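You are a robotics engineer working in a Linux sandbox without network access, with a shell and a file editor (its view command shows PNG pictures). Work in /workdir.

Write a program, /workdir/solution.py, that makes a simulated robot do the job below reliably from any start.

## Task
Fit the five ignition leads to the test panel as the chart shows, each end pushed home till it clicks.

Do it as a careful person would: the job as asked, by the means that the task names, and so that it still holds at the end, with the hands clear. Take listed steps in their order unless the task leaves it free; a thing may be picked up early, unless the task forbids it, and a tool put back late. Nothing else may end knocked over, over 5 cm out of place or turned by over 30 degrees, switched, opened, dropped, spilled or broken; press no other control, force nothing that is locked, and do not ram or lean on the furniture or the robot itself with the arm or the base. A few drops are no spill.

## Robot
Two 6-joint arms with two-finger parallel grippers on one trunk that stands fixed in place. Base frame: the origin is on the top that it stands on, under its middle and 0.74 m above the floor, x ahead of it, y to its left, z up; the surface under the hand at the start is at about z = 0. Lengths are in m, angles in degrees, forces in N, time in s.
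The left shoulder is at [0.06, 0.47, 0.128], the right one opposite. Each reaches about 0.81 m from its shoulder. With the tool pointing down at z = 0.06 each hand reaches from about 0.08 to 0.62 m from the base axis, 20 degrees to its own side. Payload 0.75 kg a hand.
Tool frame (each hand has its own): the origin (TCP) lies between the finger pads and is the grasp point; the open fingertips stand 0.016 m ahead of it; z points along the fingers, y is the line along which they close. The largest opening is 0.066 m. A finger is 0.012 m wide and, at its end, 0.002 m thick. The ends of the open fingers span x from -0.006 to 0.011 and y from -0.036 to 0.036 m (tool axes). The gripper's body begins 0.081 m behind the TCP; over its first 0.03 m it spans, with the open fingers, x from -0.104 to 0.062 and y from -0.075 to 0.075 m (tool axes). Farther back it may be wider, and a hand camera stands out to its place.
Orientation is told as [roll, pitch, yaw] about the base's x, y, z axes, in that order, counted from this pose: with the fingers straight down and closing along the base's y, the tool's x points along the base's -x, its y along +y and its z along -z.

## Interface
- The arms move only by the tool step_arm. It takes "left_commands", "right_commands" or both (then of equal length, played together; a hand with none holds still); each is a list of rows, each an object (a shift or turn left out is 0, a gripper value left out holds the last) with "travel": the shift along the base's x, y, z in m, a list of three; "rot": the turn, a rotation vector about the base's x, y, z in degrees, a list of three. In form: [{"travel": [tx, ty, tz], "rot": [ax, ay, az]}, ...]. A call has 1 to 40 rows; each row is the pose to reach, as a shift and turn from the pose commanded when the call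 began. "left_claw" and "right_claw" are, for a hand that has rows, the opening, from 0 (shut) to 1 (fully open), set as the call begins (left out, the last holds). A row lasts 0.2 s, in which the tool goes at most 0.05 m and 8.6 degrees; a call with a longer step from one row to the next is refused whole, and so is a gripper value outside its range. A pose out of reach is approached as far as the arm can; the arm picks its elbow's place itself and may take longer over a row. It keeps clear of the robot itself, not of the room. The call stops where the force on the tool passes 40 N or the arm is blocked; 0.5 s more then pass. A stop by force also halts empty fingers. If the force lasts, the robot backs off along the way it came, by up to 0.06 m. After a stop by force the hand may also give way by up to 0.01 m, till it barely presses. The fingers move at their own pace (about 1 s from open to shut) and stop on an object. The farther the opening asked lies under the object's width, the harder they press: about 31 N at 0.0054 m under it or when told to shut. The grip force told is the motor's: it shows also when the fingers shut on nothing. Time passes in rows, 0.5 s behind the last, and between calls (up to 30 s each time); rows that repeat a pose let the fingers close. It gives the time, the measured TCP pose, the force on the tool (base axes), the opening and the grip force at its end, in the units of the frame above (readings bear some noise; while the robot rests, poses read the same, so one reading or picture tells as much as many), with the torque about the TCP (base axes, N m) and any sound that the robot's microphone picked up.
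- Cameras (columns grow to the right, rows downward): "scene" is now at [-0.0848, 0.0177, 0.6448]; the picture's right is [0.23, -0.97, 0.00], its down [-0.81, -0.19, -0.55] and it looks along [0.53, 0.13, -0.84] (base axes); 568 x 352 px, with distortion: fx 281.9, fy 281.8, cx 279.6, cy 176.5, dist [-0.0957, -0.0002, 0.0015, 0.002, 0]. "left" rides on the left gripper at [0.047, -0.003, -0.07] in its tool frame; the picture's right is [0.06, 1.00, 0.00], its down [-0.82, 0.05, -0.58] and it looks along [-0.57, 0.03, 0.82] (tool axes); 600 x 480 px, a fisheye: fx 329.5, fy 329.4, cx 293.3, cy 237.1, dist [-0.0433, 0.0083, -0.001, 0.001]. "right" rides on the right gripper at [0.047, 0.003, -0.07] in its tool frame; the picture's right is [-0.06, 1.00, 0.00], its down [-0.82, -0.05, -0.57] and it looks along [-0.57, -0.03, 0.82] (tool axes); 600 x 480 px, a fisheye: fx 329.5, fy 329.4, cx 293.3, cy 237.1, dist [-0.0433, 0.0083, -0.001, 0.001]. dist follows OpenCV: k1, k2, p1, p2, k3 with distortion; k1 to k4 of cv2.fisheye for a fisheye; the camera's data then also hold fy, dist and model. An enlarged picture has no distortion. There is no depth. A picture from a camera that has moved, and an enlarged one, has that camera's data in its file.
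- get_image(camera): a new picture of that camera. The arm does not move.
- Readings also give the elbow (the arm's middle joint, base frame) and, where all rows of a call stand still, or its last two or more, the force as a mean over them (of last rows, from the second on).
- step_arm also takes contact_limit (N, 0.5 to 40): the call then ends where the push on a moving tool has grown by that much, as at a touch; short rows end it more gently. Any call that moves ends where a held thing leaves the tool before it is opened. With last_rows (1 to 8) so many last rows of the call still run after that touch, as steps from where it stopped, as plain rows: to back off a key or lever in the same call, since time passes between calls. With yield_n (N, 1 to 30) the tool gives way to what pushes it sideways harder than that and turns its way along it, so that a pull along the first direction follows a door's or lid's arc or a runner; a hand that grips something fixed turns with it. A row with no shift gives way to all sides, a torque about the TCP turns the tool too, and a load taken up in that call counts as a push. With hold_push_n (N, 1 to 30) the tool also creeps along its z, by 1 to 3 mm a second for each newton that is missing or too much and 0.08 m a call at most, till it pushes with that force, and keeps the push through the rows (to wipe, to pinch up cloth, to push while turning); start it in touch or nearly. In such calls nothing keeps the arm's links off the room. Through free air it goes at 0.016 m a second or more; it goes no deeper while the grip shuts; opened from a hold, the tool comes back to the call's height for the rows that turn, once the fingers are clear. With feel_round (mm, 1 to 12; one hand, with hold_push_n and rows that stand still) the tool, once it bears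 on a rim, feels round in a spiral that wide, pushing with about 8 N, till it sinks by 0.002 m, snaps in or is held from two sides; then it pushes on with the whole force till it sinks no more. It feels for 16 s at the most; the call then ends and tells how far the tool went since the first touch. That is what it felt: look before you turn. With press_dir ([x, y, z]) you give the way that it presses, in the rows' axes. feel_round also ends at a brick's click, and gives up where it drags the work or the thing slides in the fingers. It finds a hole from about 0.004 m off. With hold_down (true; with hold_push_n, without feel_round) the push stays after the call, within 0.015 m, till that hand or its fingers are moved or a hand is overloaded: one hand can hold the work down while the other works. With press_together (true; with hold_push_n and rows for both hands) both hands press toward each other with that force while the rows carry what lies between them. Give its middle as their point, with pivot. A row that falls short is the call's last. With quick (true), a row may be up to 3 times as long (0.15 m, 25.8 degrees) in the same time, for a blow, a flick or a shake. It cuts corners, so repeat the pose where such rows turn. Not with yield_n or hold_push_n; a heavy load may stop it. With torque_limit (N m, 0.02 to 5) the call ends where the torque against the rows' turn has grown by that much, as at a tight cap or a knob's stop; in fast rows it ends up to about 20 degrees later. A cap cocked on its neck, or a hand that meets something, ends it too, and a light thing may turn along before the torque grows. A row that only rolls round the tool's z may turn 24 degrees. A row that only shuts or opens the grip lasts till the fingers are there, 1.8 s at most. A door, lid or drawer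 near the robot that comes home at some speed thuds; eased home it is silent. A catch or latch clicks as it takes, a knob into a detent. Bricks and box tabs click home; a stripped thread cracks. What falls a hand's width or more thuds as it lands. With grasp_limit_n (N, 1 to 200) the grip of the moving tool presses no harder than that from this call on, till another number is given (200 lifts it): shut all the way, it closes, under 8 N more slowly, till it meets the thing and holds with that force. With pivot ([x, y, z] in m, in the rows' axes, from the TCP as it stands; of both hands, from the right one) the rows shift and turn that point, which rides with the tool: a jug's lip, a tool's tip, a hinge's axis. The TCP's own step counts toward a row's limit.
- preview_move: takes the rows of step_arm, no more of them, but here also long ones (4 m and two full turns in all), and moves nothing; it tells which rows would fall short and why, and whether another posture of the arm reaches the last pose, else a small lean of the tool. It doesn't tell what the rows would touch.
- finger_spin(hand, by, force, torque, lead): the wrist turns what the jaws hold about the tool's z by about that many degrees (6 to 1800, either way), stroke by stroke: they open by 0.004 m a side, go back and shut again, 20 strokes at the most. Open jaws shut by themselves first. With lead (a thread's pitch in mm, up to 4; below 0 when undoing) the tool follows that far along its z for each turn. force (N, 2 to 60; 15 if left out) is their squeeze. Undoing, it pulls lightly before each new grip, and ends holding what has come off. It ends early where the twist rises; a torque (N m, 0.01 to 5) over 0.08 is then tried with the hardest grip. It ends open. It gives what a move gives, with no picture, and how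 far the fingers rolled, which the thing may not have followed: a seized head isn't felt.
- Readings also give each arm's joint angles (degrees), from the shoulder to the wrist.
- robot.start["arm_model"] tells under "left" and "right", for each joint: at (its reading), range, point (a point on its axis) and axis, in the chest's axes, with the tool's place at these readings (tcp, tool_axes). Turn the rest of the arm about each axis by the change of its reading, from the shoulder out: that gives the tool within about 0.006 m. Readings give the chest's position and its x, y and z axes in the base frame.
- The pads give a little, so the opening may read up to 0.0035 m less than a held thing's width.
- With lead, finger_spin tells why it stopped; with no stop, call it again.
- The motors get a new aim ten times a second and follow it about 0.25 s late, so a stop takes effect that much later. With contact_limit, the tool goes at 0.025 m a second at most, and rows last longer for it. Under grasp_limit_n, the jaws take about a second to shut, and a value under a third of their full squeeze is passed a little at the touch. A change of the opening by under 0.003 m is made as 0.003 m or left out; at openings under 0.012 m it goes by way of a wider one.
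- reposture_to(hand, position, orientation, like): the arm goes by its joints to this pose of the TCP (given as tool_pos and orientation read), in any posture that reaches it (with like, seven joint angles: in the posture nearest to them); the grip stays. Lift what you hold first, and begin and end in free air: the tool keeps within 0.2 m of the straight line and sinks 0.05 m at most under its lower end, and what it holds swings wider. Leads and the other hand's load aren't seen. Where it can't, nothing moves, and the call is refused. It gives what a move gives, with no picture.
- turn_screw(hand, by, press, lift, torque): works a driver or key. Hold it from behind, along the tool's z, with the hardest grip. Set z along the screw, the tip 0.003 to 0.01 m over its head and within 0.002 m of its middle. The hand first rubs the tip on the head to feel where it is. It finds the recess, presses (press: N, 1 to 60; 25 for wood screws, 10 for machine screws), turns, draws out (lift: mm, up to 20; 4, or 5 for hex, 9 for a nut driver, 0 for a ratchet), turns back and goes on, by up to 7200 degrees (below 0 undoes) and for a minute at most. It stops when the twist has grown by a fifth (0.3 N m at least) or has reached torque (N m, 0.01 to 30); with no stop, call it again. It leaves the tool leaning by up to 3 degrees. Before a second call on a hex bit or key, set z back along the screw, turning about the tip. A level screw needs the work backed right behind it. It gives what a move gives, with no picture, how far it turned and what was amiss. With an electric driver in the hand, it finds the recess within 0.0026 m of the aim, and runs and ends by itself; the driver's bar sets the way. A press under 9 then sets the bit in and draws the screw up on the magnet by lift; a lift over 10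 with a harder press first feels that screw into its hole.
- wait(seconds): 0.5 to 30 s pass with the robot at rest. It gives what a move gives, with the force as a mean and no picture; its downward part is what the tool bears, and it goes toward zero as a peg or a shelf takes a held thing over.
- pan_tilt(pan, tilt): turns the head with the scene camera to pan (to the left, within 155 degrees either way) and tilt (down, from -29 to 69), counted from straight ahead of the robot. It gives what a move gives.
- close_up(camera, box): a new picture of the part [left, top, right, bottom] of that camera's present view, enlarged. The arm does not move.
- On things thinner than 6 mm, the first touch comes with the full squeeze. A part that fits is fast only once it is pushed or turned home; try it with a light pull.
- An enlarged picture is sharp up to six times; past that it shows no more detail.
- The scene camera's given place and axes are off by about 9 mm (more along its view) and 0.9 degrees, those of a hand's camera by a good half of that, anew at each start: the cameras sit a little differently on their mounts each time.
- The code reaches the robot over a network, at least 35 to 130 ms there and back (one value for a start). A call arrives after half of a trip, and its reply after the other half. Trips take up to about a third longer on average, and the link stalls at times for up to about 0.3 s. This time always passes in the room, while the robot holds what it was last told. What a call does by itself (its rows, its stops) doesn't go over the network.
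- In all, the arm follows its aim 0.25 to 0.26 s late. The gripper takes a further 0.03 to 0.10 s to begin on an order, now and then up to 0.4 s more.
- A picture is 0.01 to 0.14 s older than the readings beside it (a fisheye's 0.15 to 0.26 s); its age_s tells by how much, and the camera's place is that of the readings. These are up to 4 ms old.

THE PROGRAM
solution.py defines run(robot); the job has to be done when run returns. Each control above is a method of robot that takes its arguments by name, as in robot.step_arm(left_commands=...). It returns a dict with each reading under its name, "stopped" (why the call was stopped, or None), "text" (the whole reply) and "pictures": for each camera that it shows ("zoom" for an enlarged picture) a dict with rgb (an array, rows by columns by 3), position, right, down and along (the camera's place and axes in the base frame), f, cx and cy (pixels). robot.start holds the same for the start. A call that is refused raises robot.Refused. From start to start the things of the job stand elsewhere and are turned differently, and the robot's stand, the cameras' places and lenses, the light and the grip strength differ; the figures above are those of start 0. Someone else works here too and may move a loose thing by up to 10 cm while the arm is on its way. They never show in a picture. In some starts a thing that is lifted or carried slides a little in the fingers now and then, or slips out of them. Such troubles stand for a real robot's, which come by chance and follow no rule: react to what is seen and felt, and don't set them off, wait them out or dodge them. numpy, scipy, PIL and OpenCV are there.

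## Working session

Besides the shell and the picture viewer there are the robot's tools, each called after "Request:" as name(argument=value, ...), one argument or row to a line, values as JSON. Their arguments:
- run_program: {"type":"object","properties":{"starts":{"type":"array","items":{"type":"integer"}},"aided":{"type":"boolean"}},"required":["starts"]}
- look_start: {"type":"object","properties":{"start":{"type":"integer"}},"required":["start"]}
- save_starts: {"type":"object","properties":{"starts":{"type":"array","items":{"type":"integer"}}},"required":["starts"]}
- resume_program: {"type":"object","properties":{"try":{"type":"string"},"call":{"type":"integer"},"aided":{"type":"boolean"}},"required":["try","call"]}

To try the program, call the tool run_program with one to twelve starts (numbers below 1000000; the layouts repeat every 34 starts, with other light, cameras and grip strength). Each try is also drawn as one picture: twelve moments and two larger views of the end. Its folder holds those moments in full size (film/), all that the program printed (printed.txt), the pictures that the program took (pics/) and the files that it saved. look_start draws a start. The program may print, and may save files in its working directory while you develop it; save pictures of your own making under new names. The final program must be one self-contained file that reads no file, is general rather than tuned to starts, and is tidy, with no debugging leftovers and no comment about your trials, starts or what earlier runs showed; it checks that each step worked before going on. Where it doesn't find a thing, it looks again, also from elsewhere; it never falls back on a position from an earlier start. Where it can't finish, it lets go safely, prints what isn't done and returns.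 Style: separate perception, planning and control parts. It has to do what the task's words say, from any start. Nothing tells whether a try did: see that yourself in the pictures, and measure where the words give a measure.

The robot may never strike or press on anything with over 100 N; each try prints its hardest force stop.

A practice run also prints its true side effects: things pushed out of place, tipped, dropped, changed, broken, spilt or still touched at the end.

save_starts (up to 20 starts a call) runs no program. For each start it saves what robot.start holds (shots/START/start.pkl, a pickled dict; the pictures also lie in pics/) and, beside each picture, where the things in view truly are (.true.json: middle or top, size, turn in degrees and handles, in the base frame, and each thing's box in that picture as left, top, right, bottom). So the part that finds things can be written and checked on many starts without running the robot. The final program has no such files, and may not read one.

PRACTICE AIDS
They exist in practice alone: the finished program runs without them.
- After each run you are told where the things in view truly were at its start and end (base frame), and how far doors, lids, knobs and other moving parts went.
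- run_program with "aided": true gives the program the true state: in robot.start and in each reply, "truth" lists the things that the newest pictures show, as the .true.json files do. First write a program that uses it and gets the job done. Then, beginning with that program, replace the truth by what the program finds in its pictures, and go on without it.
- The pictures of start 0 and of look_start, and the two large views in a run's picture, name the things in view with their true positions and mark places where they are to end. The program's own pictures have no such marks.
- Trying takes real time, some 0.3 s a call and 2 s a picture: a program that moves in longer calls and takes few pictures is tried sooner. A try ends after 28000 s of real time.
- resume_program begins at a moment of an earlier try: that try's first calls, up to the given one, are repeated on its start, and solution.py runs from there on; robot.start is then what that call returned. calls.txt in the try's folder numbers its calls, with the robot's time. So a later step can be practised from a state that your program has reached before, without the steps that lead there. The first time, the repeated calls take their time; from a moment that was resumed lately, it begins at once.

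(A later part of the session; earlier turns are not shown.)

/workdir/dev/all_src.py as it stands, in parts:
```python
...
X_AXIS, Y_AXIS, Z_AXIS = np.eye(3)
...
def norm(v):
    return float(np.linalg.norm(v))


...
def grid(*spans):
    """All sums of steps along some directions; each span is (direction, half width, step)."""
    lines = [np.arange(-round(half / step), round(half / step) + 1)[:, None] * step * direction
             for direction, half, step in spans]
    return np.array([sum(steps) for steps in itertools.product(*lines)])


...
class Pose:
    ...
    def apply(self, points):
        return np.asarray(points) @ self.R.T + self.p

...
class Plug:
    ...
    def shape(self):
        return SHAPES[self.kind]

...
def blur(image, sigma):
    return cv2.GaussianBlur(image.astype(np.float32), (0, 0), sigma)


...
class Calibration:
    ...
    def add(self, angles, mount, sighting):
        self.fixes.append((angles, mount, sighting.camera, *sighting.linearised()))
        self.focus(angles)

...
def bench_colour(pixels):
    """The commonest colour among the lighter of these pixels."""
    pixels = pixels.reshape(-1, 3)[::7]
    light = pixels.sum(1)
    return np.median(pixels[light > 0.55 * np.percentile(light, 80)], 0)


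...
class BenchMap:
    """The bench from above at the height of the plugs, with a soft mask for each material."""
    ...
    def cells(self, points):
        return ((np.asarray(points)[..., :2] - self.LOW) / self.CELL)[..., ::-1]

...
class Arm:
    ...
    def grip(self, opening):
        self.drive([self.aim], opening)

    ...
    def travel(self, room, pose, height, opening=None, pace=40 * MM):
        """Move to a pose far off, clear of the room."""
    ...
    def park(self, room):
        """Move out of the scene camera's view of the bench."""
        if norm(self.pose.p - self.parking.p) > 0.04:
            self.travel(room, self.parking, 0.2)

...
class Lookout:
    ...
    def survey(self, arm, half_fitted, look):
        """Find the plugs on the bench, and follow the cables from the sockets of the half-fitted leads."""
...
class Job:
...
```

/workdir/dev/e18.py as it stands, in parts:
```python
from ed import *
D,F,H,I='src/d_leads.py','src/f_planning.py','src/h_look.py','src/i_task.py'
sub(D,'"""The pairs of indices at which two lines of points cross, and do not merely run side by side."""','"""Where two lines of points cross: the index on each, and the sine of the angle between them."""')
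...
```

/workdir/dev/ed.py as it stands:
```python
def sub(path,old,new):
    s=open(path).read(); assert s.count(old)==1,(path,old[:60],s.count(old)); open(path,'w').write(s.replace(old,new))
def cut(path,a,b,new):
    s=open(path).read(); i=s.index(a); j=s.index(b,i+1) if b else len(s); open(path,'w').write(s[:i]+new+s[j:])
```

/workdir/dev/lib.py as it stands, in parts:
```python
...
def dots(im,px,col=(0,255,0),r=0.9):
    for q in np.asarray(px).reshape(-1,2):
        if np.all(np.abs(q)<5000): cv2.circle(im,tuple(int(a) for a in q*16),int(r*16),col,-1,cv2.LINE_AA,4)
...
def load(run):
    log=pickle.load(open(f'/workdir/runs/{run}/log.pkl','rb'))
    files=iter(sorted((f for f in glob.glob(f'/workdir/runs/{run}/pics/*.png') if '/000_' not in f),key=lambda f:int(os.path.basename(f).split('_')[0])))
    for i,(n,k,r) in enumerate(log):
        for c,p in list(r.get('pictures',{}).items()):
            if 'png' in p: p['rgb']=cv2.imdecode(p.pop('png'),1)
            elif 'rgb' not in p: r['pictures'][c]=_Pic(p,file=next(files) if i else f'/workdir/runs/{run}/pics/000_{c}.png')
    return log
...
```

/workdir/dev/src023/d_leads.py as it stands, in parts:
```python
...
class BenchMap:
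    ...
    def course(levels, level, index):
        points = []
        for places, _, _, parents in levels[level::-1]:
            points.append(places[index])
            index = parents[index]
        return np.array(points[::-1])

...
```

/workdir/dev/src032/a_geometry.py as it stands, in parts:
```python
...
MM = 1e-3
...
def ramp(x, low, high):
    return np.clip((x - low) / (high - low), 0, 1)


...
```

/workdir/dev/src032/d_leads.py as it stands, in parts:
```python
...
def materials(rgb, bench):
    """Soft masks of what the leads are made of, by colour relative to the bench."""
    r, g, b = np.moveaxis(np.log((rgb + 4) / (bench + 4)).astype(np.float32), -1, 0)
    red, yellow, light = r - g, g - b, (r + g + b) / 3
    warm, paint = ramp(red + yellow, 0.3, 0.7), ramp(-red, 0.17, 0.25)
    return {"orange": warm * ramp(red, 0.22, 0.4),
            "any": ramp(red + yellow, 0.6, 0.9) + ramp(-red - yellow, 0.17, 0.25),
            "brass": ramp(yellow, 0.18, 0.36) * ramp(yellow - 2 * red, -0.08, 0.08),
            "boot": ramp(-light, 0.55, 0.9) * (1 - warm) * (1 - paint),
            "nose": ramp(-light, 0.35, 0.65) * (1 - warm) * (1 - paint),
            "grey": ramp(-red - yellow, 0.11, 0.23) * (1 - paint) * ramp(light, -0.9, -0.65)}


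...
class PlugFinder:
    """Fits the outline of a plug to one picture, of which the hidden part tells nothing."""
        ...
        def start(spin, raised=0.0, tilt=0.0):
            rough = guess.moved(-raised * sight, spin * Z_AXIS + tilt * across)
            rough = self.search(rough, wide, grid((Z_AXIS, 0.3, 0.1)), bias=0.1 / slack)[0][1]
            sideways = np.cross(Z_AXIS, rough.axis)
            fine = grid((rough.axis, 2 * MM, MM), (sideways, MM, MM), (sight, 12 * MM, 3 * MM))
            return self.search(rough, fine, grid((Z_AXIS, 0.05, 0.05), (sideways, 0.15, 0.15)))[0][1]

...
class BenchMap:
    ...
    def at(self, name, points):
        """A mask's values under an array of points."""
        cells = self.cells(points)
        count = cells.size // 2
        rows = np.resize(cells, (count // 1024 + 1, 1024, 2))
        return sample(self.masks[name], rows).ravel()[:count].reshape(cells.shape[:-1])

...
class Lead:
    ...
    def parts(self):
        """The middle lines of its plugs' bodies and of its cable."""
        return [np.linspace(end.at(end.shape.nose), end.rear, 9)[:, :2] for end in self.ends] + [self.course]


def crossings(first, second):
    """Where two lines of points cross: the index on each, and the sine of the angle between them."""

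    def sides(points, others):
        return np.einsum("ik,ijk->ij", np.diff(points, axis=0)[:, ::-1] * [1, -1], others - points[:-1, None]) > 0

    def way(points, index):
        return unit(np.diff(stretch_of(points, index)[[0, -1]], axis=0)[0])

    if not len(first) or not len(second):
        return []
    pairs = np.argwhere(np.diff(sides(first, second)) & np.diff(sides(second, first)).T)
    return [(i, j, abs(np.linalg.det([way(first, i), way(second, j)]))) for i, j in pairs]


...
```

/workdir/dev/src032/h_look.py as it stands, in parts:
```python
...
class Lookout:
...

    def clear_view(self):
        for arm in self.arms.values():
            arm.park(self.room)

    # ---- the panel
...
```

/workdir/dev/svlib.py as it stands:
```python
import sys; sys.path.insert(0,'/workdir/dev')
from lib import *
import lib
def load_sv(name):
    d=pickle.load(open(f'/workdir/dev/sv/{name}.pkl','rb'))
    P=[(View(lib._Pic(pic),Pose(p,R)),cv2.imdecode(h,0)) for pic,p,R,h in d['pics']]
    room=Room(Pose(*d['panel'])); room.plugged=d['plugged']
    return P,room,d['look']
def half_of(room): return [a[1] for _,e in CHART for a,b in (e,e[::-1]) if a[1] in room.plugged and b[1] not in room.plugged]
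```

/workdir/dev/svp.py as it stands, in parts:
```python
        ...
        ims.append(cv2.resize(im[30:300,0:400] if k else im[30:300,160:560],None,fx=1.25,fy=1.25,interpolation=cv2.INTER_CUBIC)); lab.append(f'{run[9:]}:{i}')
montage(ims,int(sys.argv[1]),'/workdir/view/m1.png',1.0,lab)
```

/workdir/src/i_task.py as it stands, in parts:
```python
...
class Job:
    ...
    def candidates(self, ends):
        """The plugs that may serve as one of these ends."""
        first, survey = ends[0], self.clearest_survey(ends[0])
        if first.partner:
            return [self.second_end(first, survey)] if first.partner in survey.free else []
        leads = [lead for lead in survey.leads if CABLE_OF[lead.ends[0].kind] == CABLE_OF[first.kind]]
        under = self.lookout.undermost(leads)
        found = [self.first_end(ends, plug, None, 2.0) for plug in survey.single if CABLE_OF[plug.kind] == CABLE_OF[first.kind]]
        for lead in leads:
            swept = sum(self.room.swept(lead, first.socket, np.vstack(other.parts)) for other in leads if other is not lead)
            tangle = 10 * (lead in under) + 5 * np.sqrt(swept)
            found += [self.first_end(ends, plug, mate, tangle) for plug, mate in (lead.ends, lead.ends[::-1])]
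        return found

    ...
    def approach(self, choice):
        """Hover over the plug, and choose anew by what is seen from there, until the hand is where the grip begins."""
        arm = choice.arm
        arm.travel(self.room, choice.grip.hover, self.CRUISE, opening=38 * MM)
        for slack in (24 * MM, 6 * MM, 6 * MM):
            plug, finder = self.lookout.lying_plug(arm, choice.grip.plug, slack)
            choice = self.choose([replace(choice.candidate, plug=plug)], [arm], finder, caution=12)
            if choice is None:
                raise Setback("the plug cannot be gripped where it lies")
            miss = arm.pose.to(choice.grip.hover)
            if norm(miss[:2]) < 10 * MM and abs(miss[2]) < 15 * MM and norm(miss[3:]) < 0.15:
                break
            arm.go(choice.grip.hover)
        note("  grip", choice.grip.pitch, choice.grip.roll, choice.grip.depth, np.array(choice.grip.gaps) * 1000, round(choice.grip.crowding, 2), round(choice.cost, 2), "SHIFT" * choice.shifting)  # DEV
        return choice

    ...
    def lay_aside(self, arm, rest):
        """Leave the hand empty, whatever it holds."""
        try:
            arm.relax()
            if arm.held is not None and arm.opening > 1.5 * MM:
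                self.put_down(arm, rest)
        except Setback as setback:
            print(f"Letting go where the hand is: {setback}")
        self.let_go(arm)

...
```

```bash
cd /workdir && python - <<'E'
import sys; sys.path.insert(0,'dev')
from ed import *
sub('src/d_leads.py','''        return [np.linspace(end.at(end.shape.nose), end.rear, 9)[:, :2] for end in self.ends] + [self.course]
''','''        return [np.linspace(end.at(end.shape.nose), end.rear, 9)[:, :2] for end in self.ends] + [self.course]

    @property
    def waist(self):
        """How near the two halves of its cable come to each other, away from the bend."""
        half = len(self.course) // 2
        return cdist(self.course[:half - 8], self.course[half + 8:]).min(initial=1)
''')
E
cat > dev/tw.py <<'E'
from svlib import *
lib.note=lambda *a:None
class R: start=pickle.load(open('/workdir/shots/0/start.pkl','rb'))
for f in sorted(glob.glob('/workdir/dev/sv/03*.pkl')):
    n=os.path.basename(f)[:-4]
    P,room,look=load_sv(n)
    if len(room.plugged) and not ('start92' in n or 'start58' in n) or len(room.plugged)%2: continue
    job=Job(R); L=job.lookout; job.room=L.room=room
    L.bench_pictures=lambda arm,look:P
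    s=L.survey(None,[],0)
    print(n,look,[(round(l.waist*1000),round(norm(l.ends[0].rear-l.ends[1].rear)*1000),round(l.cost)) for l in s.leads],len(s.single))
E
sleep 120; cat /tmp/d1.txt; cd dev && python tw.py
```

```text
031_start114_031 0 [(42, 43, 3), (31, 33, 3), (38, 43, 3), (42, 52, 4), (25, 25, 17)] 0
031_start117_031 0 [(41, 42, 2), (41, 42, 3), (40, 43, 2), (1, 8, 2), (42, 42, 4)] 0
031_start47_033 0 [(44, 47, 2), (42, 42, 2), (39, 42, 3), (44, 62, 3), (41, 42, 8)] 0
031_start57_031 0 [(41, 41, 2), (24, 25, 2), (40, 42, 2), (40, 41, 3), (41, 42, 9)] 0
031_start58_031 0 [(38, 40, 3), (2, 41, 3), (41, 42, 2), (36, 46, 3), (41, 42, 4)] 0
031_start58_101 0 [(41, 42, 3), (1, 41, 3), (42, 42, 2), (41, 42, 4)] 0
031_start58_104 0 [(41, 42, 3), (0, 41, 3), (41, 42, 2), (41, 42, 4)] 0
031_start58_176 0 [(41, 42, 4), (0, 41, 4), (45, 48, 5)] 0
031_start58_179 0 [(41, 42, 4), (1, 41, 3), (45, 48, 5)] 0
031_start58_229 0 [(41, 42, 4), (0, 41, 4)] 0
031_start58_232 0 [(41, 42, 4), (1, 41, 4)] 0
031_start58_309 0 [] 0
031_start58_312 0 [] 0
031_start58_316 1 [] 0
031_start58_321 2 [] 1
031_start58_326 3 [] 0
031_start58_330 0 [] 0
031_start58_334 1 [] 0
031_start58_339 2 [] 0
031_start58_344 3 [] 0
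031_start58_348 0 [] 0
031_start58_352 1 [] 0
031_start58_357 2 [] 0
031_start58_362 3 [] 0
031_start58_366 0 [] 0
031_start58_370 1 [] 0
031_start58_375 2 [] 0
031_start58_380 3 [] 0
031_start58_384 0 [] 0
031_start58_388 1 [] 0
031_start58_393 2 [] 1
031_start58_398 3 [] 0
031_start58_407 0 [] 0
031_start58_411 1 [] 0
031_start58_416 2 [] 1
031_start58_421 3 [] 0
031_start58_425 0 [] 0
031_start58_429 1 [] 0
031_start58_434 2 [] 0
031_start58_439 3 [] 0
031_start58_443 0 [] 0
031_start58_447 1 [] 0
031_start58_452 2 [] 1
031_start58_457 3 [] 0
031_start58_461 0 [] 0
031_start58_465 1 [] 0
031_start58_470 2 [] 0
031_start58_475 3 [] 0
031_start58_479 0 [] 0
031_start58_483 1 [] 0
031_start58_488 2 [] 0
031_start58_493 3 [] 0
031_start58_497 0 [] 0
031_start58_501 1 [] 0
031_start58_506 2 [] 0
031_start58_511 3 [] 0
031_start58_515 0 [] 0
031_start58_519 1 [] 0
031_start58_524 2 [] 0
031_start58_529 3 [] 0
031_start60_031 0 [(41, 42, 2), (33, 35, 4), (40, 42, 2), (43, 45, 2), (41, 42, 6)] 0
031_start61_031 0 [(40, 41, 2), (41, 44, 2), (2, 55, 2), (41, 55, 3), (41, 42, 11)] 0
031_start62_032 0 [(40, 41, 5), (43, 43, 4), (41, 42, 3), (40, 42, 3), (47, 53, 16)] 0
031_start63_031 0 [(41, 41, 2), (41, 41, 2), (38, 43, 2), (37, 39, 2), (42, 42, 5)] 0
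031_start65_031 0 [(42, 42, 4), (38, 38, 4), (41, 44, 2), (41, 42, 8)] 2
031_start65_035 1 [(42, 42, 3), (38, 38, 3), (41, 45, 2), (38, 38, 4)] 2
031_start65_040 2 [(42, 42, 3), (37, 37, 3), (41, 45, 2), (41, 42, 6)] 2
031_start65_045 3 [(42, 42, 3), (38, 38, 3), (41, 45, 2), (41, 42, 4)] 2
031_start67_031 0 [(24, 24, 3), (40, 41, 3), (37, 39, 2), (40, 42, 2), (41, 42, 12)] 0
031_start88_032 0 [(41, 42, 3), (39, 40, 5), (41, 43, 5), (38, 40, 6), (41, 42, 12)] 0
032_start104_031 0 [(44, 63, 2), (41, 42, 6), (39, 43, 2)] 2
032_start104_035 1 [(45, 62, 2), (41, 42, 7), (38, 43, 2)] 2
032_start104_040 2 [(41, 42, 6), (43, 67, 2), (42, 43, 2)] 2
032_start104_045 3 [(41, 42, 7), (41, 43, 2), (43, 53, 3)] 2
032_start34_031 0 [(41, 42, 16), (40, 42, 10), (40, 42, 3), (41, 41, 17), (1000, 43, 28)] 0
032_start37_031 0 [(41, 42, 3), (41, 42, 10), (42, 43, 3), (41, 41, 2), (41, 42, 4)] 0
032_start43_031 0 [(41, 42, 13), (41, 43, 3), (41, 43, 3), (40, 41, 2), (41, 42, 12)] 0
032_start43_047 0 [(45, 96, 11), (41, 43, 3), (40, 43, 2), (41, 41, 2), (41, 42, 14)] 0
032_start50_031 0 [(41, 42, 6), (42, 43, 2), (41, 42, 3), (40, 43, 2), (41, 43, 21)] 0
032_start64_034 0 [(41, 44, 3), (41, 42, 2), (41, 42, 3), (40, 40, 2), (39, 40, 5)] 0
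032_start66_031 0 [(41, 42, 4), (41, 41, 2), (41, 43, 3), (40, 42, 2), (41, 42, 3)] 0
032_start86_031 0 [(42, 42, 7), (41, 41, 3), (45, 64, 2), (41, 41, 2), (41, 42, 13)] 0
032_start92_031 0 [(41, 42, 12), (69, 243, 17), (36, 43, 11), (82, 274, 18), (41, 42, 7)] 0
032_start92_153 0 [(41, 42, 13), (1, 41, 17), (41, 42, 7)] 2
032_start92_157 1 [(41, 42, 11), (0, 41, 15), (41, 42, 4)] 2
032_start92_162 2 [(41, 42, 20), (0, 40, 16), (41, 42, 4)] 2
032_start92_167 3 [(1, 41, 10), (41, 42, 9), (41, 42, 3)] 2
032_start92_239 0 [(1, 41, 17), (44, 47, 7)] 2
032_start92_242 0 [(0, 41, 17), (45, 47, 7)] 2
032_start92_246 1 [(0, 41, 17), (45, 47, 4)] 2
032_start92_251 2 [(0, 41, 16), (44, 48, 4)] 2
032_start92_256 3 [(0, 41, 9), (44, 47, 3)] 2
032_start92_308 0 [(0, 41, 17)] 2
032_start92_312 1 [(1, 41, 8)] 2
032_start92_317 2 [(42, 42, 12), (0, 41, 8)] 0
032_start92_381 0 [(1, 40, 15)] 0
032_start92_460 0 [(1, 35, 20)] 0
032_start92_519 0 [(1, 36, 19)] 0
032_start94_031 0 [(41, 42, 2), (33, 34, 7), (42, 45, 3), (40, 43, 2), (41, 42, 11)] 0
032_start96_031 0 [(40, 41, 2), (40, 42, 2), (43, 43, 3), (41, 41, 2), (46, 53, 18)] 0
032_start97_031 0 [(41, 41, 2), (37, 43, 2), (38, 39, 2), (42, 42, 2), (41, 42, 5)] 0
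032_start97_054 0 [(46, 67, 2), (40, 41, 5), (37, 43, 2), (42, 42, 2), (41, 41, 5)] 0
```

```bash
cd /workdir/dev && cat > mk.py <<'E'
from svlib import *
ims=[]
for n in sys.argv[1:]:
    P,room,look=load_sv(n); B=BenchMap(P)
    m=np.dstack([B.masks['grey'],B.masks['boot']*0.6,B.masks['orange']])+0.15*B.masks['unseen'][...,None]
    im=np.ascontiguousarray((np.clip(m,0,1)*255).astype(np.uint8)[::-1,::-1][80:680,100:1100]); cv2.putText(im,n,(5,20),0,0.6,(255,255,255),1); ims.append(im)
cv2.imwrite('/workdir/view/m1.png',np.vstack([np.hstack(ims[i:i+2]) for i in range(0,len(ims),2)]))
E
python mk.py 032_start92_031 032_start34_031 032_start50_031 032_start43_031
```

```text
(no output)
```

View /workdir/view/m1.png

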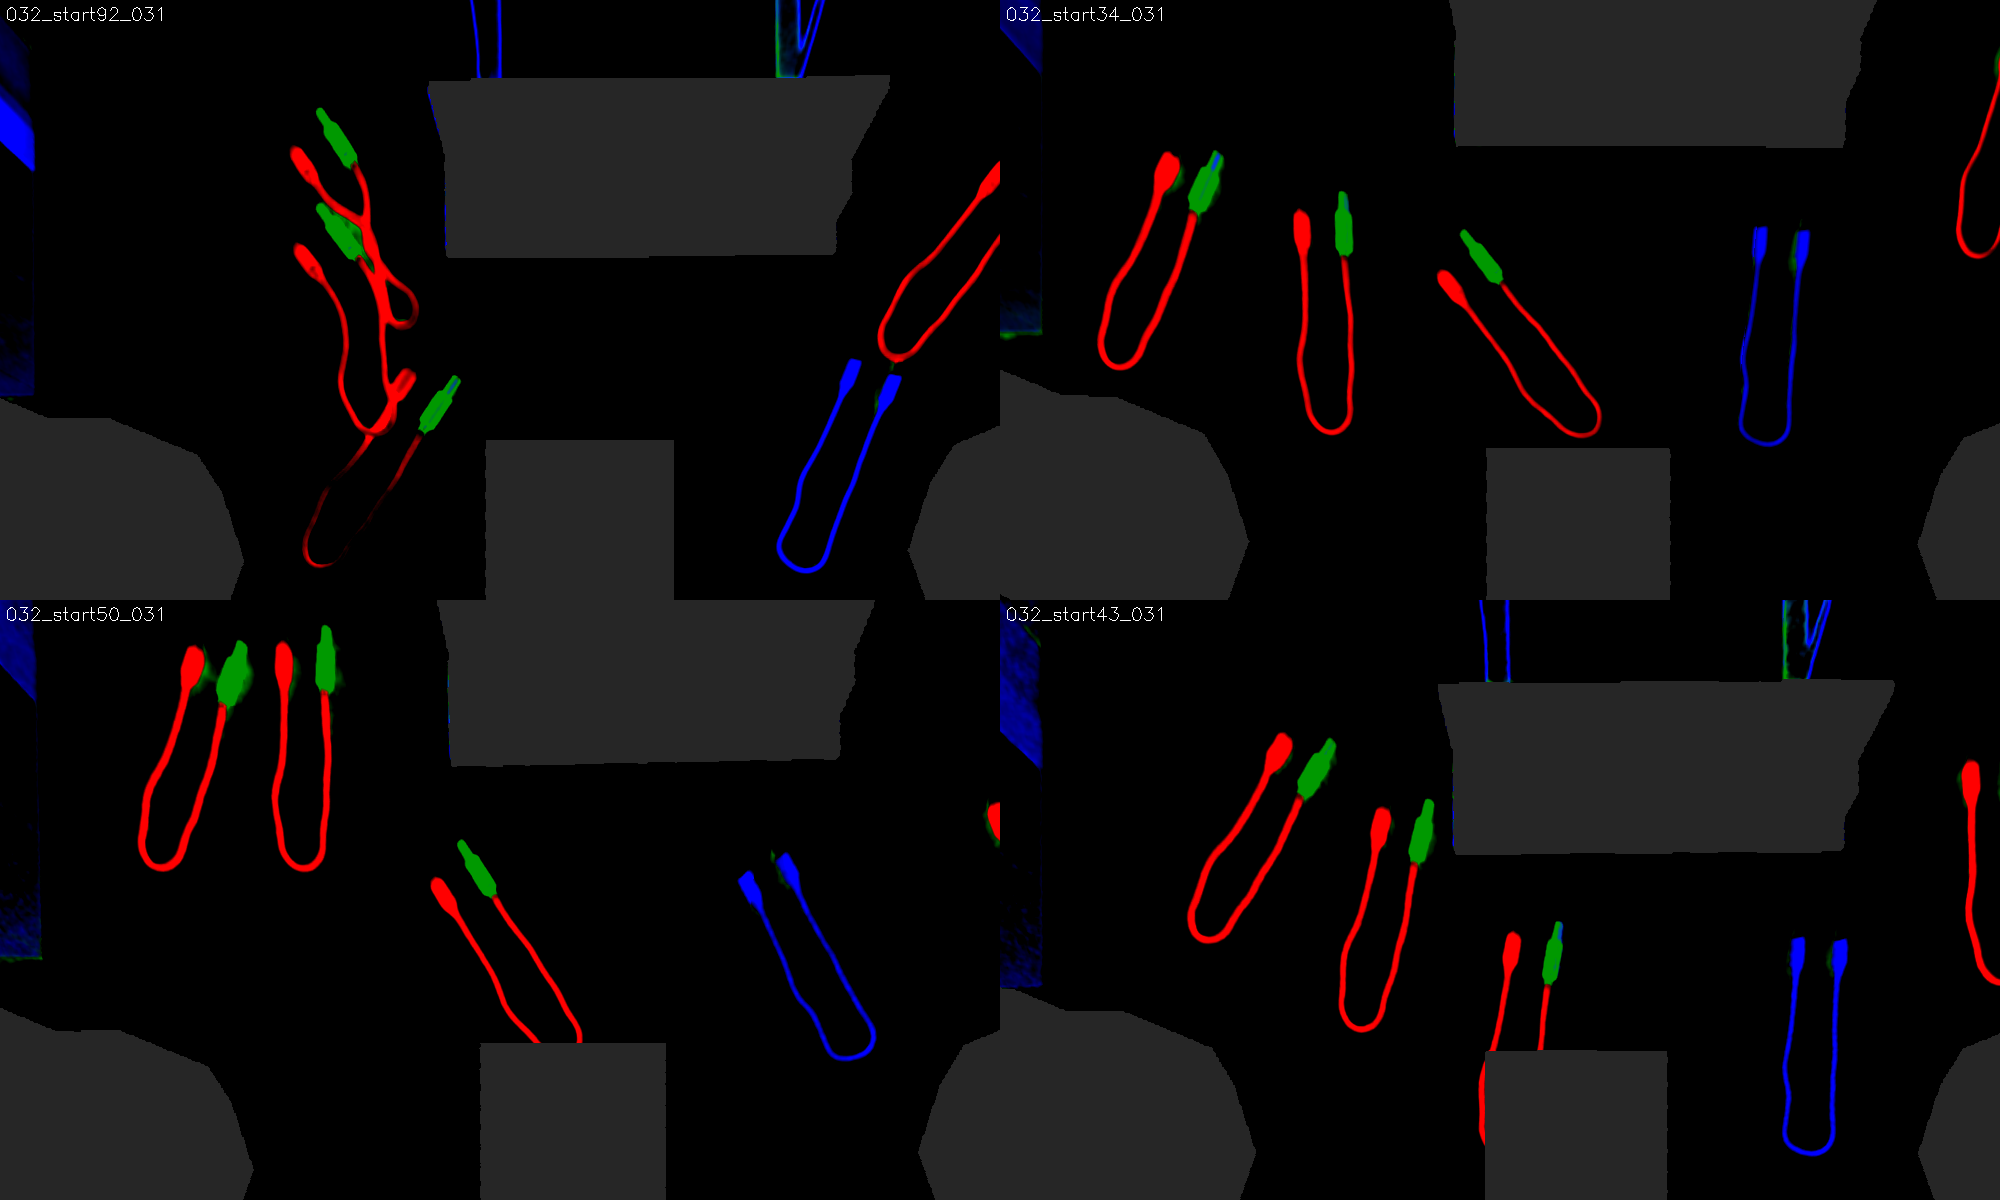

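```bash
cd /workdir/dev && cat > mk2.py <<'E'
from svlib import *
lib.note=lambda *a:None
class R: start=pickle.load(open('/workdir/shots/0/start.pkl','rb'))
_m=lib.materials
def mat(rgb,bench):
    d=_m(rgb,bench); r,g,b=np.moveaxis(np.log((rgb+4)/(bench+4)).astype(np.float32),-1,0); d['c']=r-b; d['red']=r-g; return d
lib.materials=mat
seen=set()
for f in sorted(glob.glob('/workdir/dev/sv/03*.pkl')):
    n=os.path.basename(f)[:-4]
    if n[:-4] in seen: continue
    seen.add(n[:-4])
    P,room,look=load_sv(n)
    job=Job(R); L=job.lookout; job.room=L.room=room
    L.bench_pictures=lambda arm,look:P
    s=L.survey(None,[],0); B=L.bench
    pts=room.panel.apply(np.array([-0.02,0.07,0])+grid((X_AXIS,0.22,0.003),(Y_AXIS,0.5,0.003)))
    pts=pts[(B.at('room',pts)>0.015)&(B.at('unseen',pts)<0.01)]
    o=np.vstack([l.course[3:-3] for l in s.leads if l.ends[0].kind!='grey']); o=o[B.at('unseen',o)<0.01]
    g=np.vstack([l.course[3:-3] for l in s.leads if l.ends[0].kind=='grey']+[np.zeros((0,2))]); g=g[B.at('unseen',g)<0.01] if len(g) else g
    print(n[4:-4],'bench',np.percentile(B.at('c',pts),[0.1,2,98,99.9]),'orange',np.percentile(B.at('c',o),[3,20,50,90]),'red',np.percentile(B.at('red',o),[3,50]),'grey',np.percentile(-B.at('c',g),[5,50,90]) if len(g) else None)
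E
python mk2.py
```

```text
start114 bench [-0.07 -0.04  0.03  0.05] orange [0.9  1.   1.04 1.12] red [0.41 0.46] grey [-1.08  0.23  0.24]
start117 bench [-0.07 -0.03  0.03  0.04] orange [0.93 1.01 1.05 1.17] red [0.43 0.46] grey [0.24 0.26 0.26]
start47 bench [-0.06 -0.04  0.02  0.04] orange [0.88 0.92 0.98 1.17] red [0.42 0.45] grey [0.27 0.28 0.3 ]
start57 bench [-0.04 -0.03  0.02  0.03] orange [0.85 0.92 0.97 1.09] red [0.42 0.46] grey [0.23 0.24 0.26]
start58 bench [-0.06 -0.04  0.02  0.03] orange [0.91 0.96 1.03 1.27] red [0.43 0.47] grey [0.27 0.28 0.29]
start60 bench [-0.06 -0.05  0.03  0.04] orange [0.94 0.99 1.05 1.14] red [0.43 0.46] grey [0.24 0.26 0.28]
start61 bench [-0.06 -0.04  0.03  0.04] orange [0.87 0.96 1.02 1.13] red [0.42 0.46] grey [0.22 0.23 0.26]
start62 bench [-0.07 -0.03  0.03  0.05] orange [0.85 0.95 1.05 1.14] red [0.38 0.45] grey [-1.03  0.23  0.25]Traceback (most recent call last):
  File "/workdir/dev/mk2.py", line 19, in <module>
    o=np.vstack([l.course[3:-3] for l in s.leads if l.ends[0].kind!='grey']); o=o[B.at('unseen',o)<0.01]
    return _nx.concatenate(arrs, 0, dtype=dtype, casting=casting)
           ~~~~~~~~~~~~~~~^^^^^^^^^^^^^^^^^^^^^^^^^^^^^^^^^^^^^^^
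ValueError: need at least one array to concatenate
```

```bash
cd /workdir/dev && sed -i "s/for f in sorted(glob.glob('\/workdir\/dev\/sv\/03\*.pkl')):/for f in sorted(glob.glob('\/workdir\/dev\/sv\/03*_03[0-9].pkl'))[8:]:/" mk2.py && python mk2.py
```

```text
start63 bench [-0.07 -0.04  0.02  0.03] orange [0.91 0.95 0.98 1.21] red [0.43 0.46] grey [0.25 0.27 0.28]
start65 bench [-0.06 -0.03  0.04  0.05] orange [0.85 0.91 0.97 1.09] red [0.4  0.45] grey [0.23 0.25 0.26]
start67 bench [-0.12 -0.08  0.08  0.09] orange [0.89 0.94 1.   1.08] red [0.43 0.46] grey [0.21 0.23 0.26]
start88 bench [-0.04 -0.03  0.04  0.06] orange [0.83 0.99 1.08 1.15] red [0.35 0.44] grey [0.22 0.24 0.25]
start104 bench [-0.08 -0.07  0.03  0.05] orange [0.87 0.91 0.98 1.14] red [0.42 0.45] grey None
start34 bench [-0.09 -0.06  0.04  0.05] orange [0.75 0.85 0.88 0.91] red [0.35 0.4 ] grey None
start37 bench [-0.1  -0.04  0.02  0.04] orange [0.96 1.05 1.09 1.18] red [0.43 0.46] grey [0.27 0.28 0.3 ]
start43 bench [-0.1  -0.07  0.03  0.05] orange [0.86 0.9  0.94 1.07] red [0.42 0.44] grey [0.22 0.23 0.25]
start50 bench [-0.07 -0.05  0.04  0.05] orange [0.88 0.94 0.97 1.07] red [0.42 0.45] grey [0.19 0.22 0.23]
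start64 bench [-0.13 -0.09  0.04  0.06] orange [0.89 0.95 0.99 1.08] red [0.42 0.45] grey [0.22 0.26 0.27]
start66 bench [-0.07 -0.04  0.01  0.02] orange [0.88 0.93 0.98 1.12] red [0.41 0.44] grey [0.27 0.29 0.3 ]
start86 bench [-0.05 -0.04  0.03  0.05] orange [0.89 0.94 0.99 1.1 ] red [0.41 0.45] grey [0.22 0.23 0.25]
start92 bench [-0.09 -0.03  0.04  0.75] orange [0.06 0.96 1.05 1.31] red [0.03 0.41] grey [0.25 0.26 0.27]
start94 bench [-0.06 -0.04  0.03  0.05] orange [0.95 1.   1.06 1.14] red [0.42 0.45] grey [0.23 0.25 0.27]
start96 bench [-0.1  -0.06  0.03  0.04] orange [0.91 0.97 1.06 1.14] red [0.43 0.47] grey [-0.87  0.22  0.24]
start97 bench [-0.08 -0.04  0.02  0.06] orange [0.92 0.98 1.04 1.33] red [0.43 0.46] grey [0.26 0.28 0.29]
```

```bash
cd /workdir/dev && cat > mk3.py <<'E'
from svlib import *
for f in sorted(glob.glob('/workdir/dev/sv/03*_03[1-4].pkl')):
    n=os.path.basename(f)[:-4]
    P,room,look=load_sv(n); out=[]
    px=np.vstack([blur(v.rgb,0.6)[h==0] for v,h in P]); bench=bench_colour(px)
    r,g,b=np.log((px+4)/(bench+4)).T; w=(r-b>0.8)&(px[:,0]>0.6*bench[0])
    lo=w&(r-g<0.3)
    print(n[4:-4],bench.round(),'max',np.percentile(np.vstack([v.rgb.reshape(-1,3) for v,h in P]),99.9,axis=0),'orange R',np.percentile(px[w,0],[50,90,99]).round(),'weak',round(lo.sum()/w.sum(),2),np.percentile(px[lo,0],[10,50,90]).round() if lo.any() else '')
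E
python mk3.py
```

```text
start114 [173. 158. 132.] max [255. 255. 248.] orange R [209. 233. 245.] weak 0.01 [125. 157. 178.]
start117 [133. 134. 119.] max [216. 225. 222.] orange R [157. 177. 186.] weak 0.01 [ 93. 114. 123.]
start47 [149. 134. 108.] max [245. 235. 216.] orange R [182. 204. 220.] weak 0.0 [103. 131. 148.]
start57 [153. 140. 113.] max [236. 227. 208.] orange R [172. 191. 202.] weak 0.0 [ 99. 128. 136.]
start58 [124. 109.  87.] max [200. 188. 171.] orange R [152. 177. 186.] weak 0.0 [112. 123. 126.]
start60 [141. 127. 105.] max [236. 228. 215.] orange R [170. 192. 205.] weak 0.01 [101. 133. 163.]
start61 [160. 139. 107.] max [244. 225. 198.] orange R [193. 217. 234.] weak 0.01 [117. 162. 204.]
start62 [160. 148. 125.] max [238. 236. 227.] orange R [189. 211. 223.] weak 0.0 [120. 150. 163.]
start63 [149. 132. 111.] max [240. 227. 216.] orange R [186. 207. 219.] weak 0.01 [119. 128. 149.]
start65 [157. 143. 119.] max [235. 226. 211.] orange R [180. 200. 215.] weak 0.01 [114. 153. 212.]
start67 [134. 125. 106.] max [205. 201. 204.] orange R [146. 164. 176.] weak 0.0 [ 92. 106. 113.]
start88 [185. 161. 133.] max [255. 255. 241.] orange R [215. 237. 249.] weak 0.01 [146. 180. 238.]
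start104 [164. 142. 114.] max [247. 227. 209.] orange R [187. 216. 229.] weak 0.0 [130. 145. 151.]
start34 [195. 185. 163.] max [255. 255. 255.] orange R [229. 244. 253.] weak 0.0 [166. 177. 211.]
start37 [130. 119.  94.] max [233.   229.27 213.  ] orange R [157. 178. 190.] weak 0.01 [ 93. 111. 126.]
start43 [148. 135. 114.] max [227. 218. 205.] orange R [178. 197. 213.] weak 0.0 [105. 132. 154.]
start50 [154. 147. 129.] max [234. 234. 228.] orange R [182. 204. 215.] weak 0.0 [110. 136. 158.]
start64 [150. 138. 115.] max [236. 230. 215.] orange R [174. 193. 204.] weak 0.0 [118. 140. 151.]
start66 [145. 135. 111.] max [234. 231. 215.] orange R [177. 198. 212.] weak 0.01 [119. 192. 212.]
start86 [165. 152. 127.] max [244. 243. 233.] orange R [198. 218. 229.] weak 0.0 [134. 154. 169.]
start92 [209. 189. 153.] max [255. 255. 255.] orange R [235. 251. 255.] weak 0.04 [200. 247. 252.]
start94 [163. 148. 116.] max [255. 255. 242.] orange R [194. 218. 230.] weak 0.01 [120. 153. 231.]
start96 [153. 144. 122.] max [249. 245. 233.] orange R [180. 206. 223.] weak 0.0 [123. 133. 152.]
start97 [151. 132. 102.] max [255. 253. 230.] orange R [186. 213. 229.] weak 0.01 [115. 134. 149.]
```

```bash
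cd /workdir/dev && cat > mk4.py <<'E'
from svlib import *
for n in ('032_start92_031','032_start34_031'):
    P,room,look=load_sv(n); out=[]
    px=np.vstack([blur(v.rgb,0.6)[h==0] for v,h in P]); bench=bench_colour(px)
    r,g,b=np.log((px+4)/(bench+4)).T; w=(g-b>0.45)
    print(n,'orange',[(G,int(np.median(px[m,0])),round(float(np.median((r-g)[m])),2)) for G in range(90,200,10) if (m:=w&(abs(px[:,1]-G)<5)).sum()>10])
    w=abs(g-b)<0.05
    print(n,'bench',[(G,int(np.median(px[m,0])),round(float(np.median((r-g)[m])),2),round(float(np.median((r-b)[m])),2)) for G in range(150,256,10) if (m:=w&(abs(px[:,1]-G)<5)).sum()>10])
E
python mk4.py
```

```text
032_start92_031 orange [(90, 159, 0.46), (100, 180, 0.46), (110, 193, 0.44), (120, 204, 0.42), (130, 220, 0.41), (140, 235, 0.41), (150, 243, 0.37), (160, 246, 0.32), (170, 247, 0.27), (180, 250, 0.23)]
032_start92_031 bench [(150, 167, 0.01, 0.04), (160, 178, 0.0, 0.04), (170, 188, -0.0, 0.03), (180, 198, -0.0, 0.01), (190, 209, -0.01, -0.0), (200, 219, -0.01, -0.01), (210, 230, -0.01, -0.01), (220, 239, -0.01, -0.01), (230, 250, -0.01, -0.01)]
032_start34_031 orange [(90, 161, 0.48), (100, 175, 0.46), (110, 186, 0.44), (120, 202, 0.44), (130, 216, 0.43), (140, 231, 0.43), (150, 240, 0.41), (160, 244, 0.38)]
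032_start34_031 bench [(150, 161, 0.01, 0.05), (160, 171, 0.01, 0.04), (170, 180, 0.01, 0.02), (180, 191, 0.0, 0.01), (190, 201, -0.0, 0.0), (200, 209, -0.01, -0.01), (210, 219, -0.01, -0.03), (220, 228, -0.01, -0.03), (230, 238, -0.02, -0.06), (240, 245, -0.03, -0.07), (250, 252, -0.03, -0.08)]
```

```bash
cd /workdir && python - <<'E'
import sys; sys.path.insert(0,'dev')
from ed import *
cut('src/d_leads.py','''    @property
    def waist(self):''','''

def crossings(''','''    @property
    def twisted(self):
        """Whether the two halves of its cable lie across each other, which keeps its plugs together."""
        half = len(self.course) // 2
        return cdist(self.course[:half - 8], self.course[half + 8:]).min(initial=1) < 6 * MM
''')
sub('src/d_leads.py','''    warm, paint = ramp(red + yellow, 0.3, 0.7), ramp(-red, 0.17, 0.25)
''','''    warm, paint = ramp(red + yellow, 0.3, 0.7), ramp(-red, 0.17, 0.25)
    red = red + 0.2 * warm * ramp(rgb[..., 0], 230, 250)     # bright light clips the red of orange things
''')
sub('src/i_task.py','''            tangle = 10 * (lead in under) + 5 * np.sqrt(swept)
''','''            tangle = (10 if lead in under else -9 * lead.twisted) + 5 * np.sqrt(swept)
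''')
sub('src/i_task.py','''        """The plugs that may serve as one of these ends."""
''','''        """The plugs that may serve as one of these ends. A twisted lead is best fitted while the panel is empty."""
''')
sub('src/h_look.py','''    def clear_view(self):
        for arm in self.arms.values():
            arm.park(self.room)
''','''    def clear_view(self, but=None):
        for arm in self.arms.values():
            if arm is not but:
                arm.park(self.room)
''')
sub('src/i_task.py','''        arm = choice.arm
        arm.travel(self.room, choice.grip.hover''','''        arm = choice.arm
        self.lookout.clear_view(but=arm)
        arm.travel(self.room, choice.grip.hover''')
sub('src/i_task.py','''    except Setback as setback:
        print(f"Giving up: {setback}")''','''    except (Setback, robot.Refused) as setback:
        print(f"Giving up: {setback}")''')
E
cat > dev/tw.py <<'E'
from svlib import *
lib.note=lambda *a:None
class R: start=pickle.load(open('/workdir/shots/0/start.pkl','rb'))
for n in sys.argv[1:]:
    P,room,look=load_sv(n)
    job=Job(R); L=job.lookout; job.room=L.room=room
    L.bench_pictures=lambda arm,look:P
    s=L.survey(None,[],0)
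    print(n,look,[(l.ends[0].kind[0],bool(l.twisted),round(norm(l.ends[0].rear-l.ends[1].rear)*1000),round(l.cost)) for l in s.leads],len(s.single), L.bench.masks['orange'].dtype, PlugFinder(*P[0]).masks['orange'].dtype)
E
cd dev && python tw.py 032_start92_031 032_start92_153 032_start92_308 032_start34_031 031_start117_031 031_start61_031; cat ../src/a_geometry.py; python /workdir/dev/names.py
```

```text
032_start92_031 0 [('b', True, 40, 25), ('b', True, 42, 8), ('b', False, 42, 6), ('b', False, 44, 6), ('g', False, 42, 7)] 0 float32 float32
032_start92_153 0 [('b', False, 42, 7), ('b', False, 42, 20), ('b', True, 41, 9), ('g', False, 42, 7)] 0 float32 float32
032_start92_308 0 [('b', True, 41, 10), ('b', False, 42, 21)] 0 float32 float32
032_start34_031 0 [('b', False, 42, 9), ('b', False, 42, 8), ('b', False, 42, 3), ('b', False, 41, 14), ('g', False, 43, 28)] 0 float32 float32
031_start117_031 0 [('b', False, 42, 2), ('b', False, 42, 3), ('b', False, 43, 2), ('b', True, 8, 2), ('g', False, 42, 4)] 0 float32 float32
031_start61_031 0 [('b', False, 41, 2), ('b', False, 44, 2), ('b', True, 55, 2), ('b', False, 55, 3), ('g', False, 42, 11)] 0 float32 float32
"""Fit the five ignition leads to the test panel."""

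import itertools
from dataclasses import dataclass, replace

import cv2
import numpy as np
from scipy import ndimage
from scipy.optimize import least_squares
from scipy.spatial.distance import cdist
from scipy.spatial.transform import Rotation

# ======================================================================================
# Geometry
# ======================================================================================

MM = 1e-3
X_AXIS, Y_AXIS, Z_AXIS = np.eye(3)
TOOL_DOWN = np.diag([-1.0, 1.0, -1.0])


def unit(v):
    return v / np.linalg.norm(v, axis=-1, keepdims=True)


def norm(v):
    return float(np.linalg.norm(v))


def ramp(x, low, high):
    return np.clip((x - low) / (high - low), 0, 1)


def grid(*spans):
    """All sums of steps along some directions; each span is (direction, half width, step)."""
    lines = [np.arange(-round(half / step), round(half / step) + 1)[:, None] * step * direction
             for direction, half, step in spans]
    return np.array([sum(steps) for steps in itertools.product(*lines)])


BALL = unit(grid((X_AXIS, 1, 1), (Y_AXIS, 1, 1), (Z_AXIS, 1, 1)) + 1e-9)


def turn(rotvec):
    """Rotation matrix of a rotation vector in radians."""
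    return cv2.Rodrigues(np.asarray(rotvec, float))[0]


def rotvec(matrix):
    return Rotation.from_matrix(matrix).as_rotvec()


def heading(yaw):
    """Level unit vector for a yaw in degrees."""
    return np.array([np.cos(np.radians(yaw)), np.sin(np.radians(yaw)), 0.0])


def yaw_of(v):
    return float(np.degrees(np.arctan2(v[1], v[0])))


def wrap(degrees):
    return (degrees + 180.0) % 360.0 - 180.0


def align(a, b):
    """Smallest rotation that takes direction a to direction b."""
    axis = np.cross(a, b)
    return turn(axis / max(norm(axis), 1e-12) * np.arctan2(norm(axis), a @ b))


def tool_axes(yaw, pitch, roll=0.0):
    """Fingers leaning forward by pitch, rolled about the level direction of yaw."""
    return Rotation.from_euler("ZXY", [yaw, roll, -pitch], degrees=True).as_matrix() @ TOOL_DOWN


@dataclass(frozen=True, eq=False)
class Pose:
    p: np.ndarray
    R: np.ndarray

    def __matmul__(self, other):
        return Pose(self.p + self.R @ other.p, self.R @ other.R)

    def inverse(self):
        return Pose(-self.R.T @ self.p, self.R.T)

    def apply(self, points):
        return np.asarray(points) @ self.R.T + self.p

    def local(self, points):
        return (np.asarray(points) - self.p) @ self.R

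    def moved(self, shift, spin=(0.0, 0.0, 0.0)):
        """Shifted, and turned about its own origin, along the parent's axes."""
        return Pose(self.p + shift, turn(spin) @ self.R)

    def to(self, other):
        """Shift and rotation vector that lead to the other pose."""
        return np.r_[other.p - self.p, rotvec(other.R @ self.R.T)]


class View:
    """A picture together with the camera that took it."""

    def __init__(self, picture, pose=None):
        self.picture = picture
        self.rgb = np.asarray(picture["rgb"])
        axes = np.stack([picture["right"], picture["down"], picture["along"]], 1)
        self.pose = pose or Pose(np.array(picture["position"], float),
                                 Rotation.from_matrix(axes).as_matrix())
        self.f = np.array([picture["f"], picture.get("fy", picture["f"])])
        self.centre = np.array([picture["cx"], picture["cy"]])
        self.model = picture.get("model")
        self.dist = np.array(picture.get("dist", ()), float)
        self.size = np.array(self.rgb.shape[1::-1])

    def at(self, pose):
        return View(self.picture, pose)

    def project(self, points, pose=None):
        q = (pose or self.pose).local(points)
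        n = q[..., :2] / np.maximum(q[..., 2:], 1e-4)
        r2 = np.sum(n * n, -1, keepdims=True)
        if self.model == "fisheye":
            r = np.sqrt(r2) + 1e-12
            t = np.arctan(r)
            n = n / r * t * np.polyval(np.r_[self.dist[::-1], 1.0], t * t)
        elif self.model:
            k1, k2, p1, p2, k3 = self.dist
            x, y, s = n[..., :1], n[..., 1:], np.minimum(r2, 2.5)
            n = n * (1 + k1 * s + k2 * s ** 2 + k3 * s ** 3) + np.concatenate(
                [2 * p1 * x * y + p2 * (r2 + 2 * x * x), p1 * (r2 + 2 * y * y) + 2 * p2 * x * y], -1)
        return n * self.f + self.centre

    def rays(self, pixels):
        n = (np.atleast_2d(pixels).astype(float) - self.centre) / self.f
        if self.model:
            undistort = cv2.fisheye.undistortPoints if self.model == "fisheye" else cv2.undistortPoints
            n = undistort(n.reshape(-1, 1, 2), np.eye(3), self.dist)[:, 0]
        return unit(np.c_[n, np.ones(len(n))]) @ self.pose.R.T

    def on_level(self, pixels, z):
        rays = self.rays(pixels)
        return self.pose.p + rays * ((z - self.pose.p[2]) / rays[:, 2:])

    def shows(self, pixels, margin=2.0):
        return np.all((pixels >= margin) & (pixels <= self.size - 1 - margin), -1)

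    def pixels_per_metre(self, point):
        return self.f[0] / max(self.pose.local(point)[2], 0.02)


undefined set()
unused []
long [(720, 121), (772, 122), (1383, 121), (1549, 121), (1565, 124), (1675, 121), (1867, 128), (1960, 121), (1983, 128), (1985, 124), (2025, 126), (2032, 125), (2036, 122), (2319, 148)]
```

```bash
cd /workdir/dev && cat > mk.py <<'E'
from svlib import *
lib.note=lambda *a:None
class R: start=pickle.load(open('/workdir/shots/0/start.pkl','rb'))
ims=[]
for n in sys.argv[1:]:
    P,room,look=load_sv(n)
    job=Job(R); L=job.lookout; job.room=L.room=room
    L.bench_pictures=lambda arm,look:P
    s=L.survey(None,[],0); B=L.bench
    m=np.dstack([B.masks['grey'],B.masks['boot']*0.6,B.masks['orange']])+0.15*B.masks['unseen'][...,None]
    m=(np.clip(m,0,1)*255).astype(np.uint8)
    for l,c in zip(s.leads,[(255,255,255),(0,255,255),(255,255,0),(0,255,0),(255,0,255)]): dots(m,B.cells(l.course),c,0.6)
    im=np.ascontiguousarray(m[::-1,::-1][150:680,250:650]); cv2.putText(im,n,(5,20),0,0.6,(255,255,255),1); ims.append(im)
v=P[0][0].rgb[:,:,::-1]; ims.append(cv2.resize(v,(int(v.shape[1]*530/v.shape[0]),530)))
cv2.imwrite('/workdir/view/m1.png',np.hstack(ims))
E
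python mk.py 032_start92_031 032_start92_153
```

```text
(no output)
```

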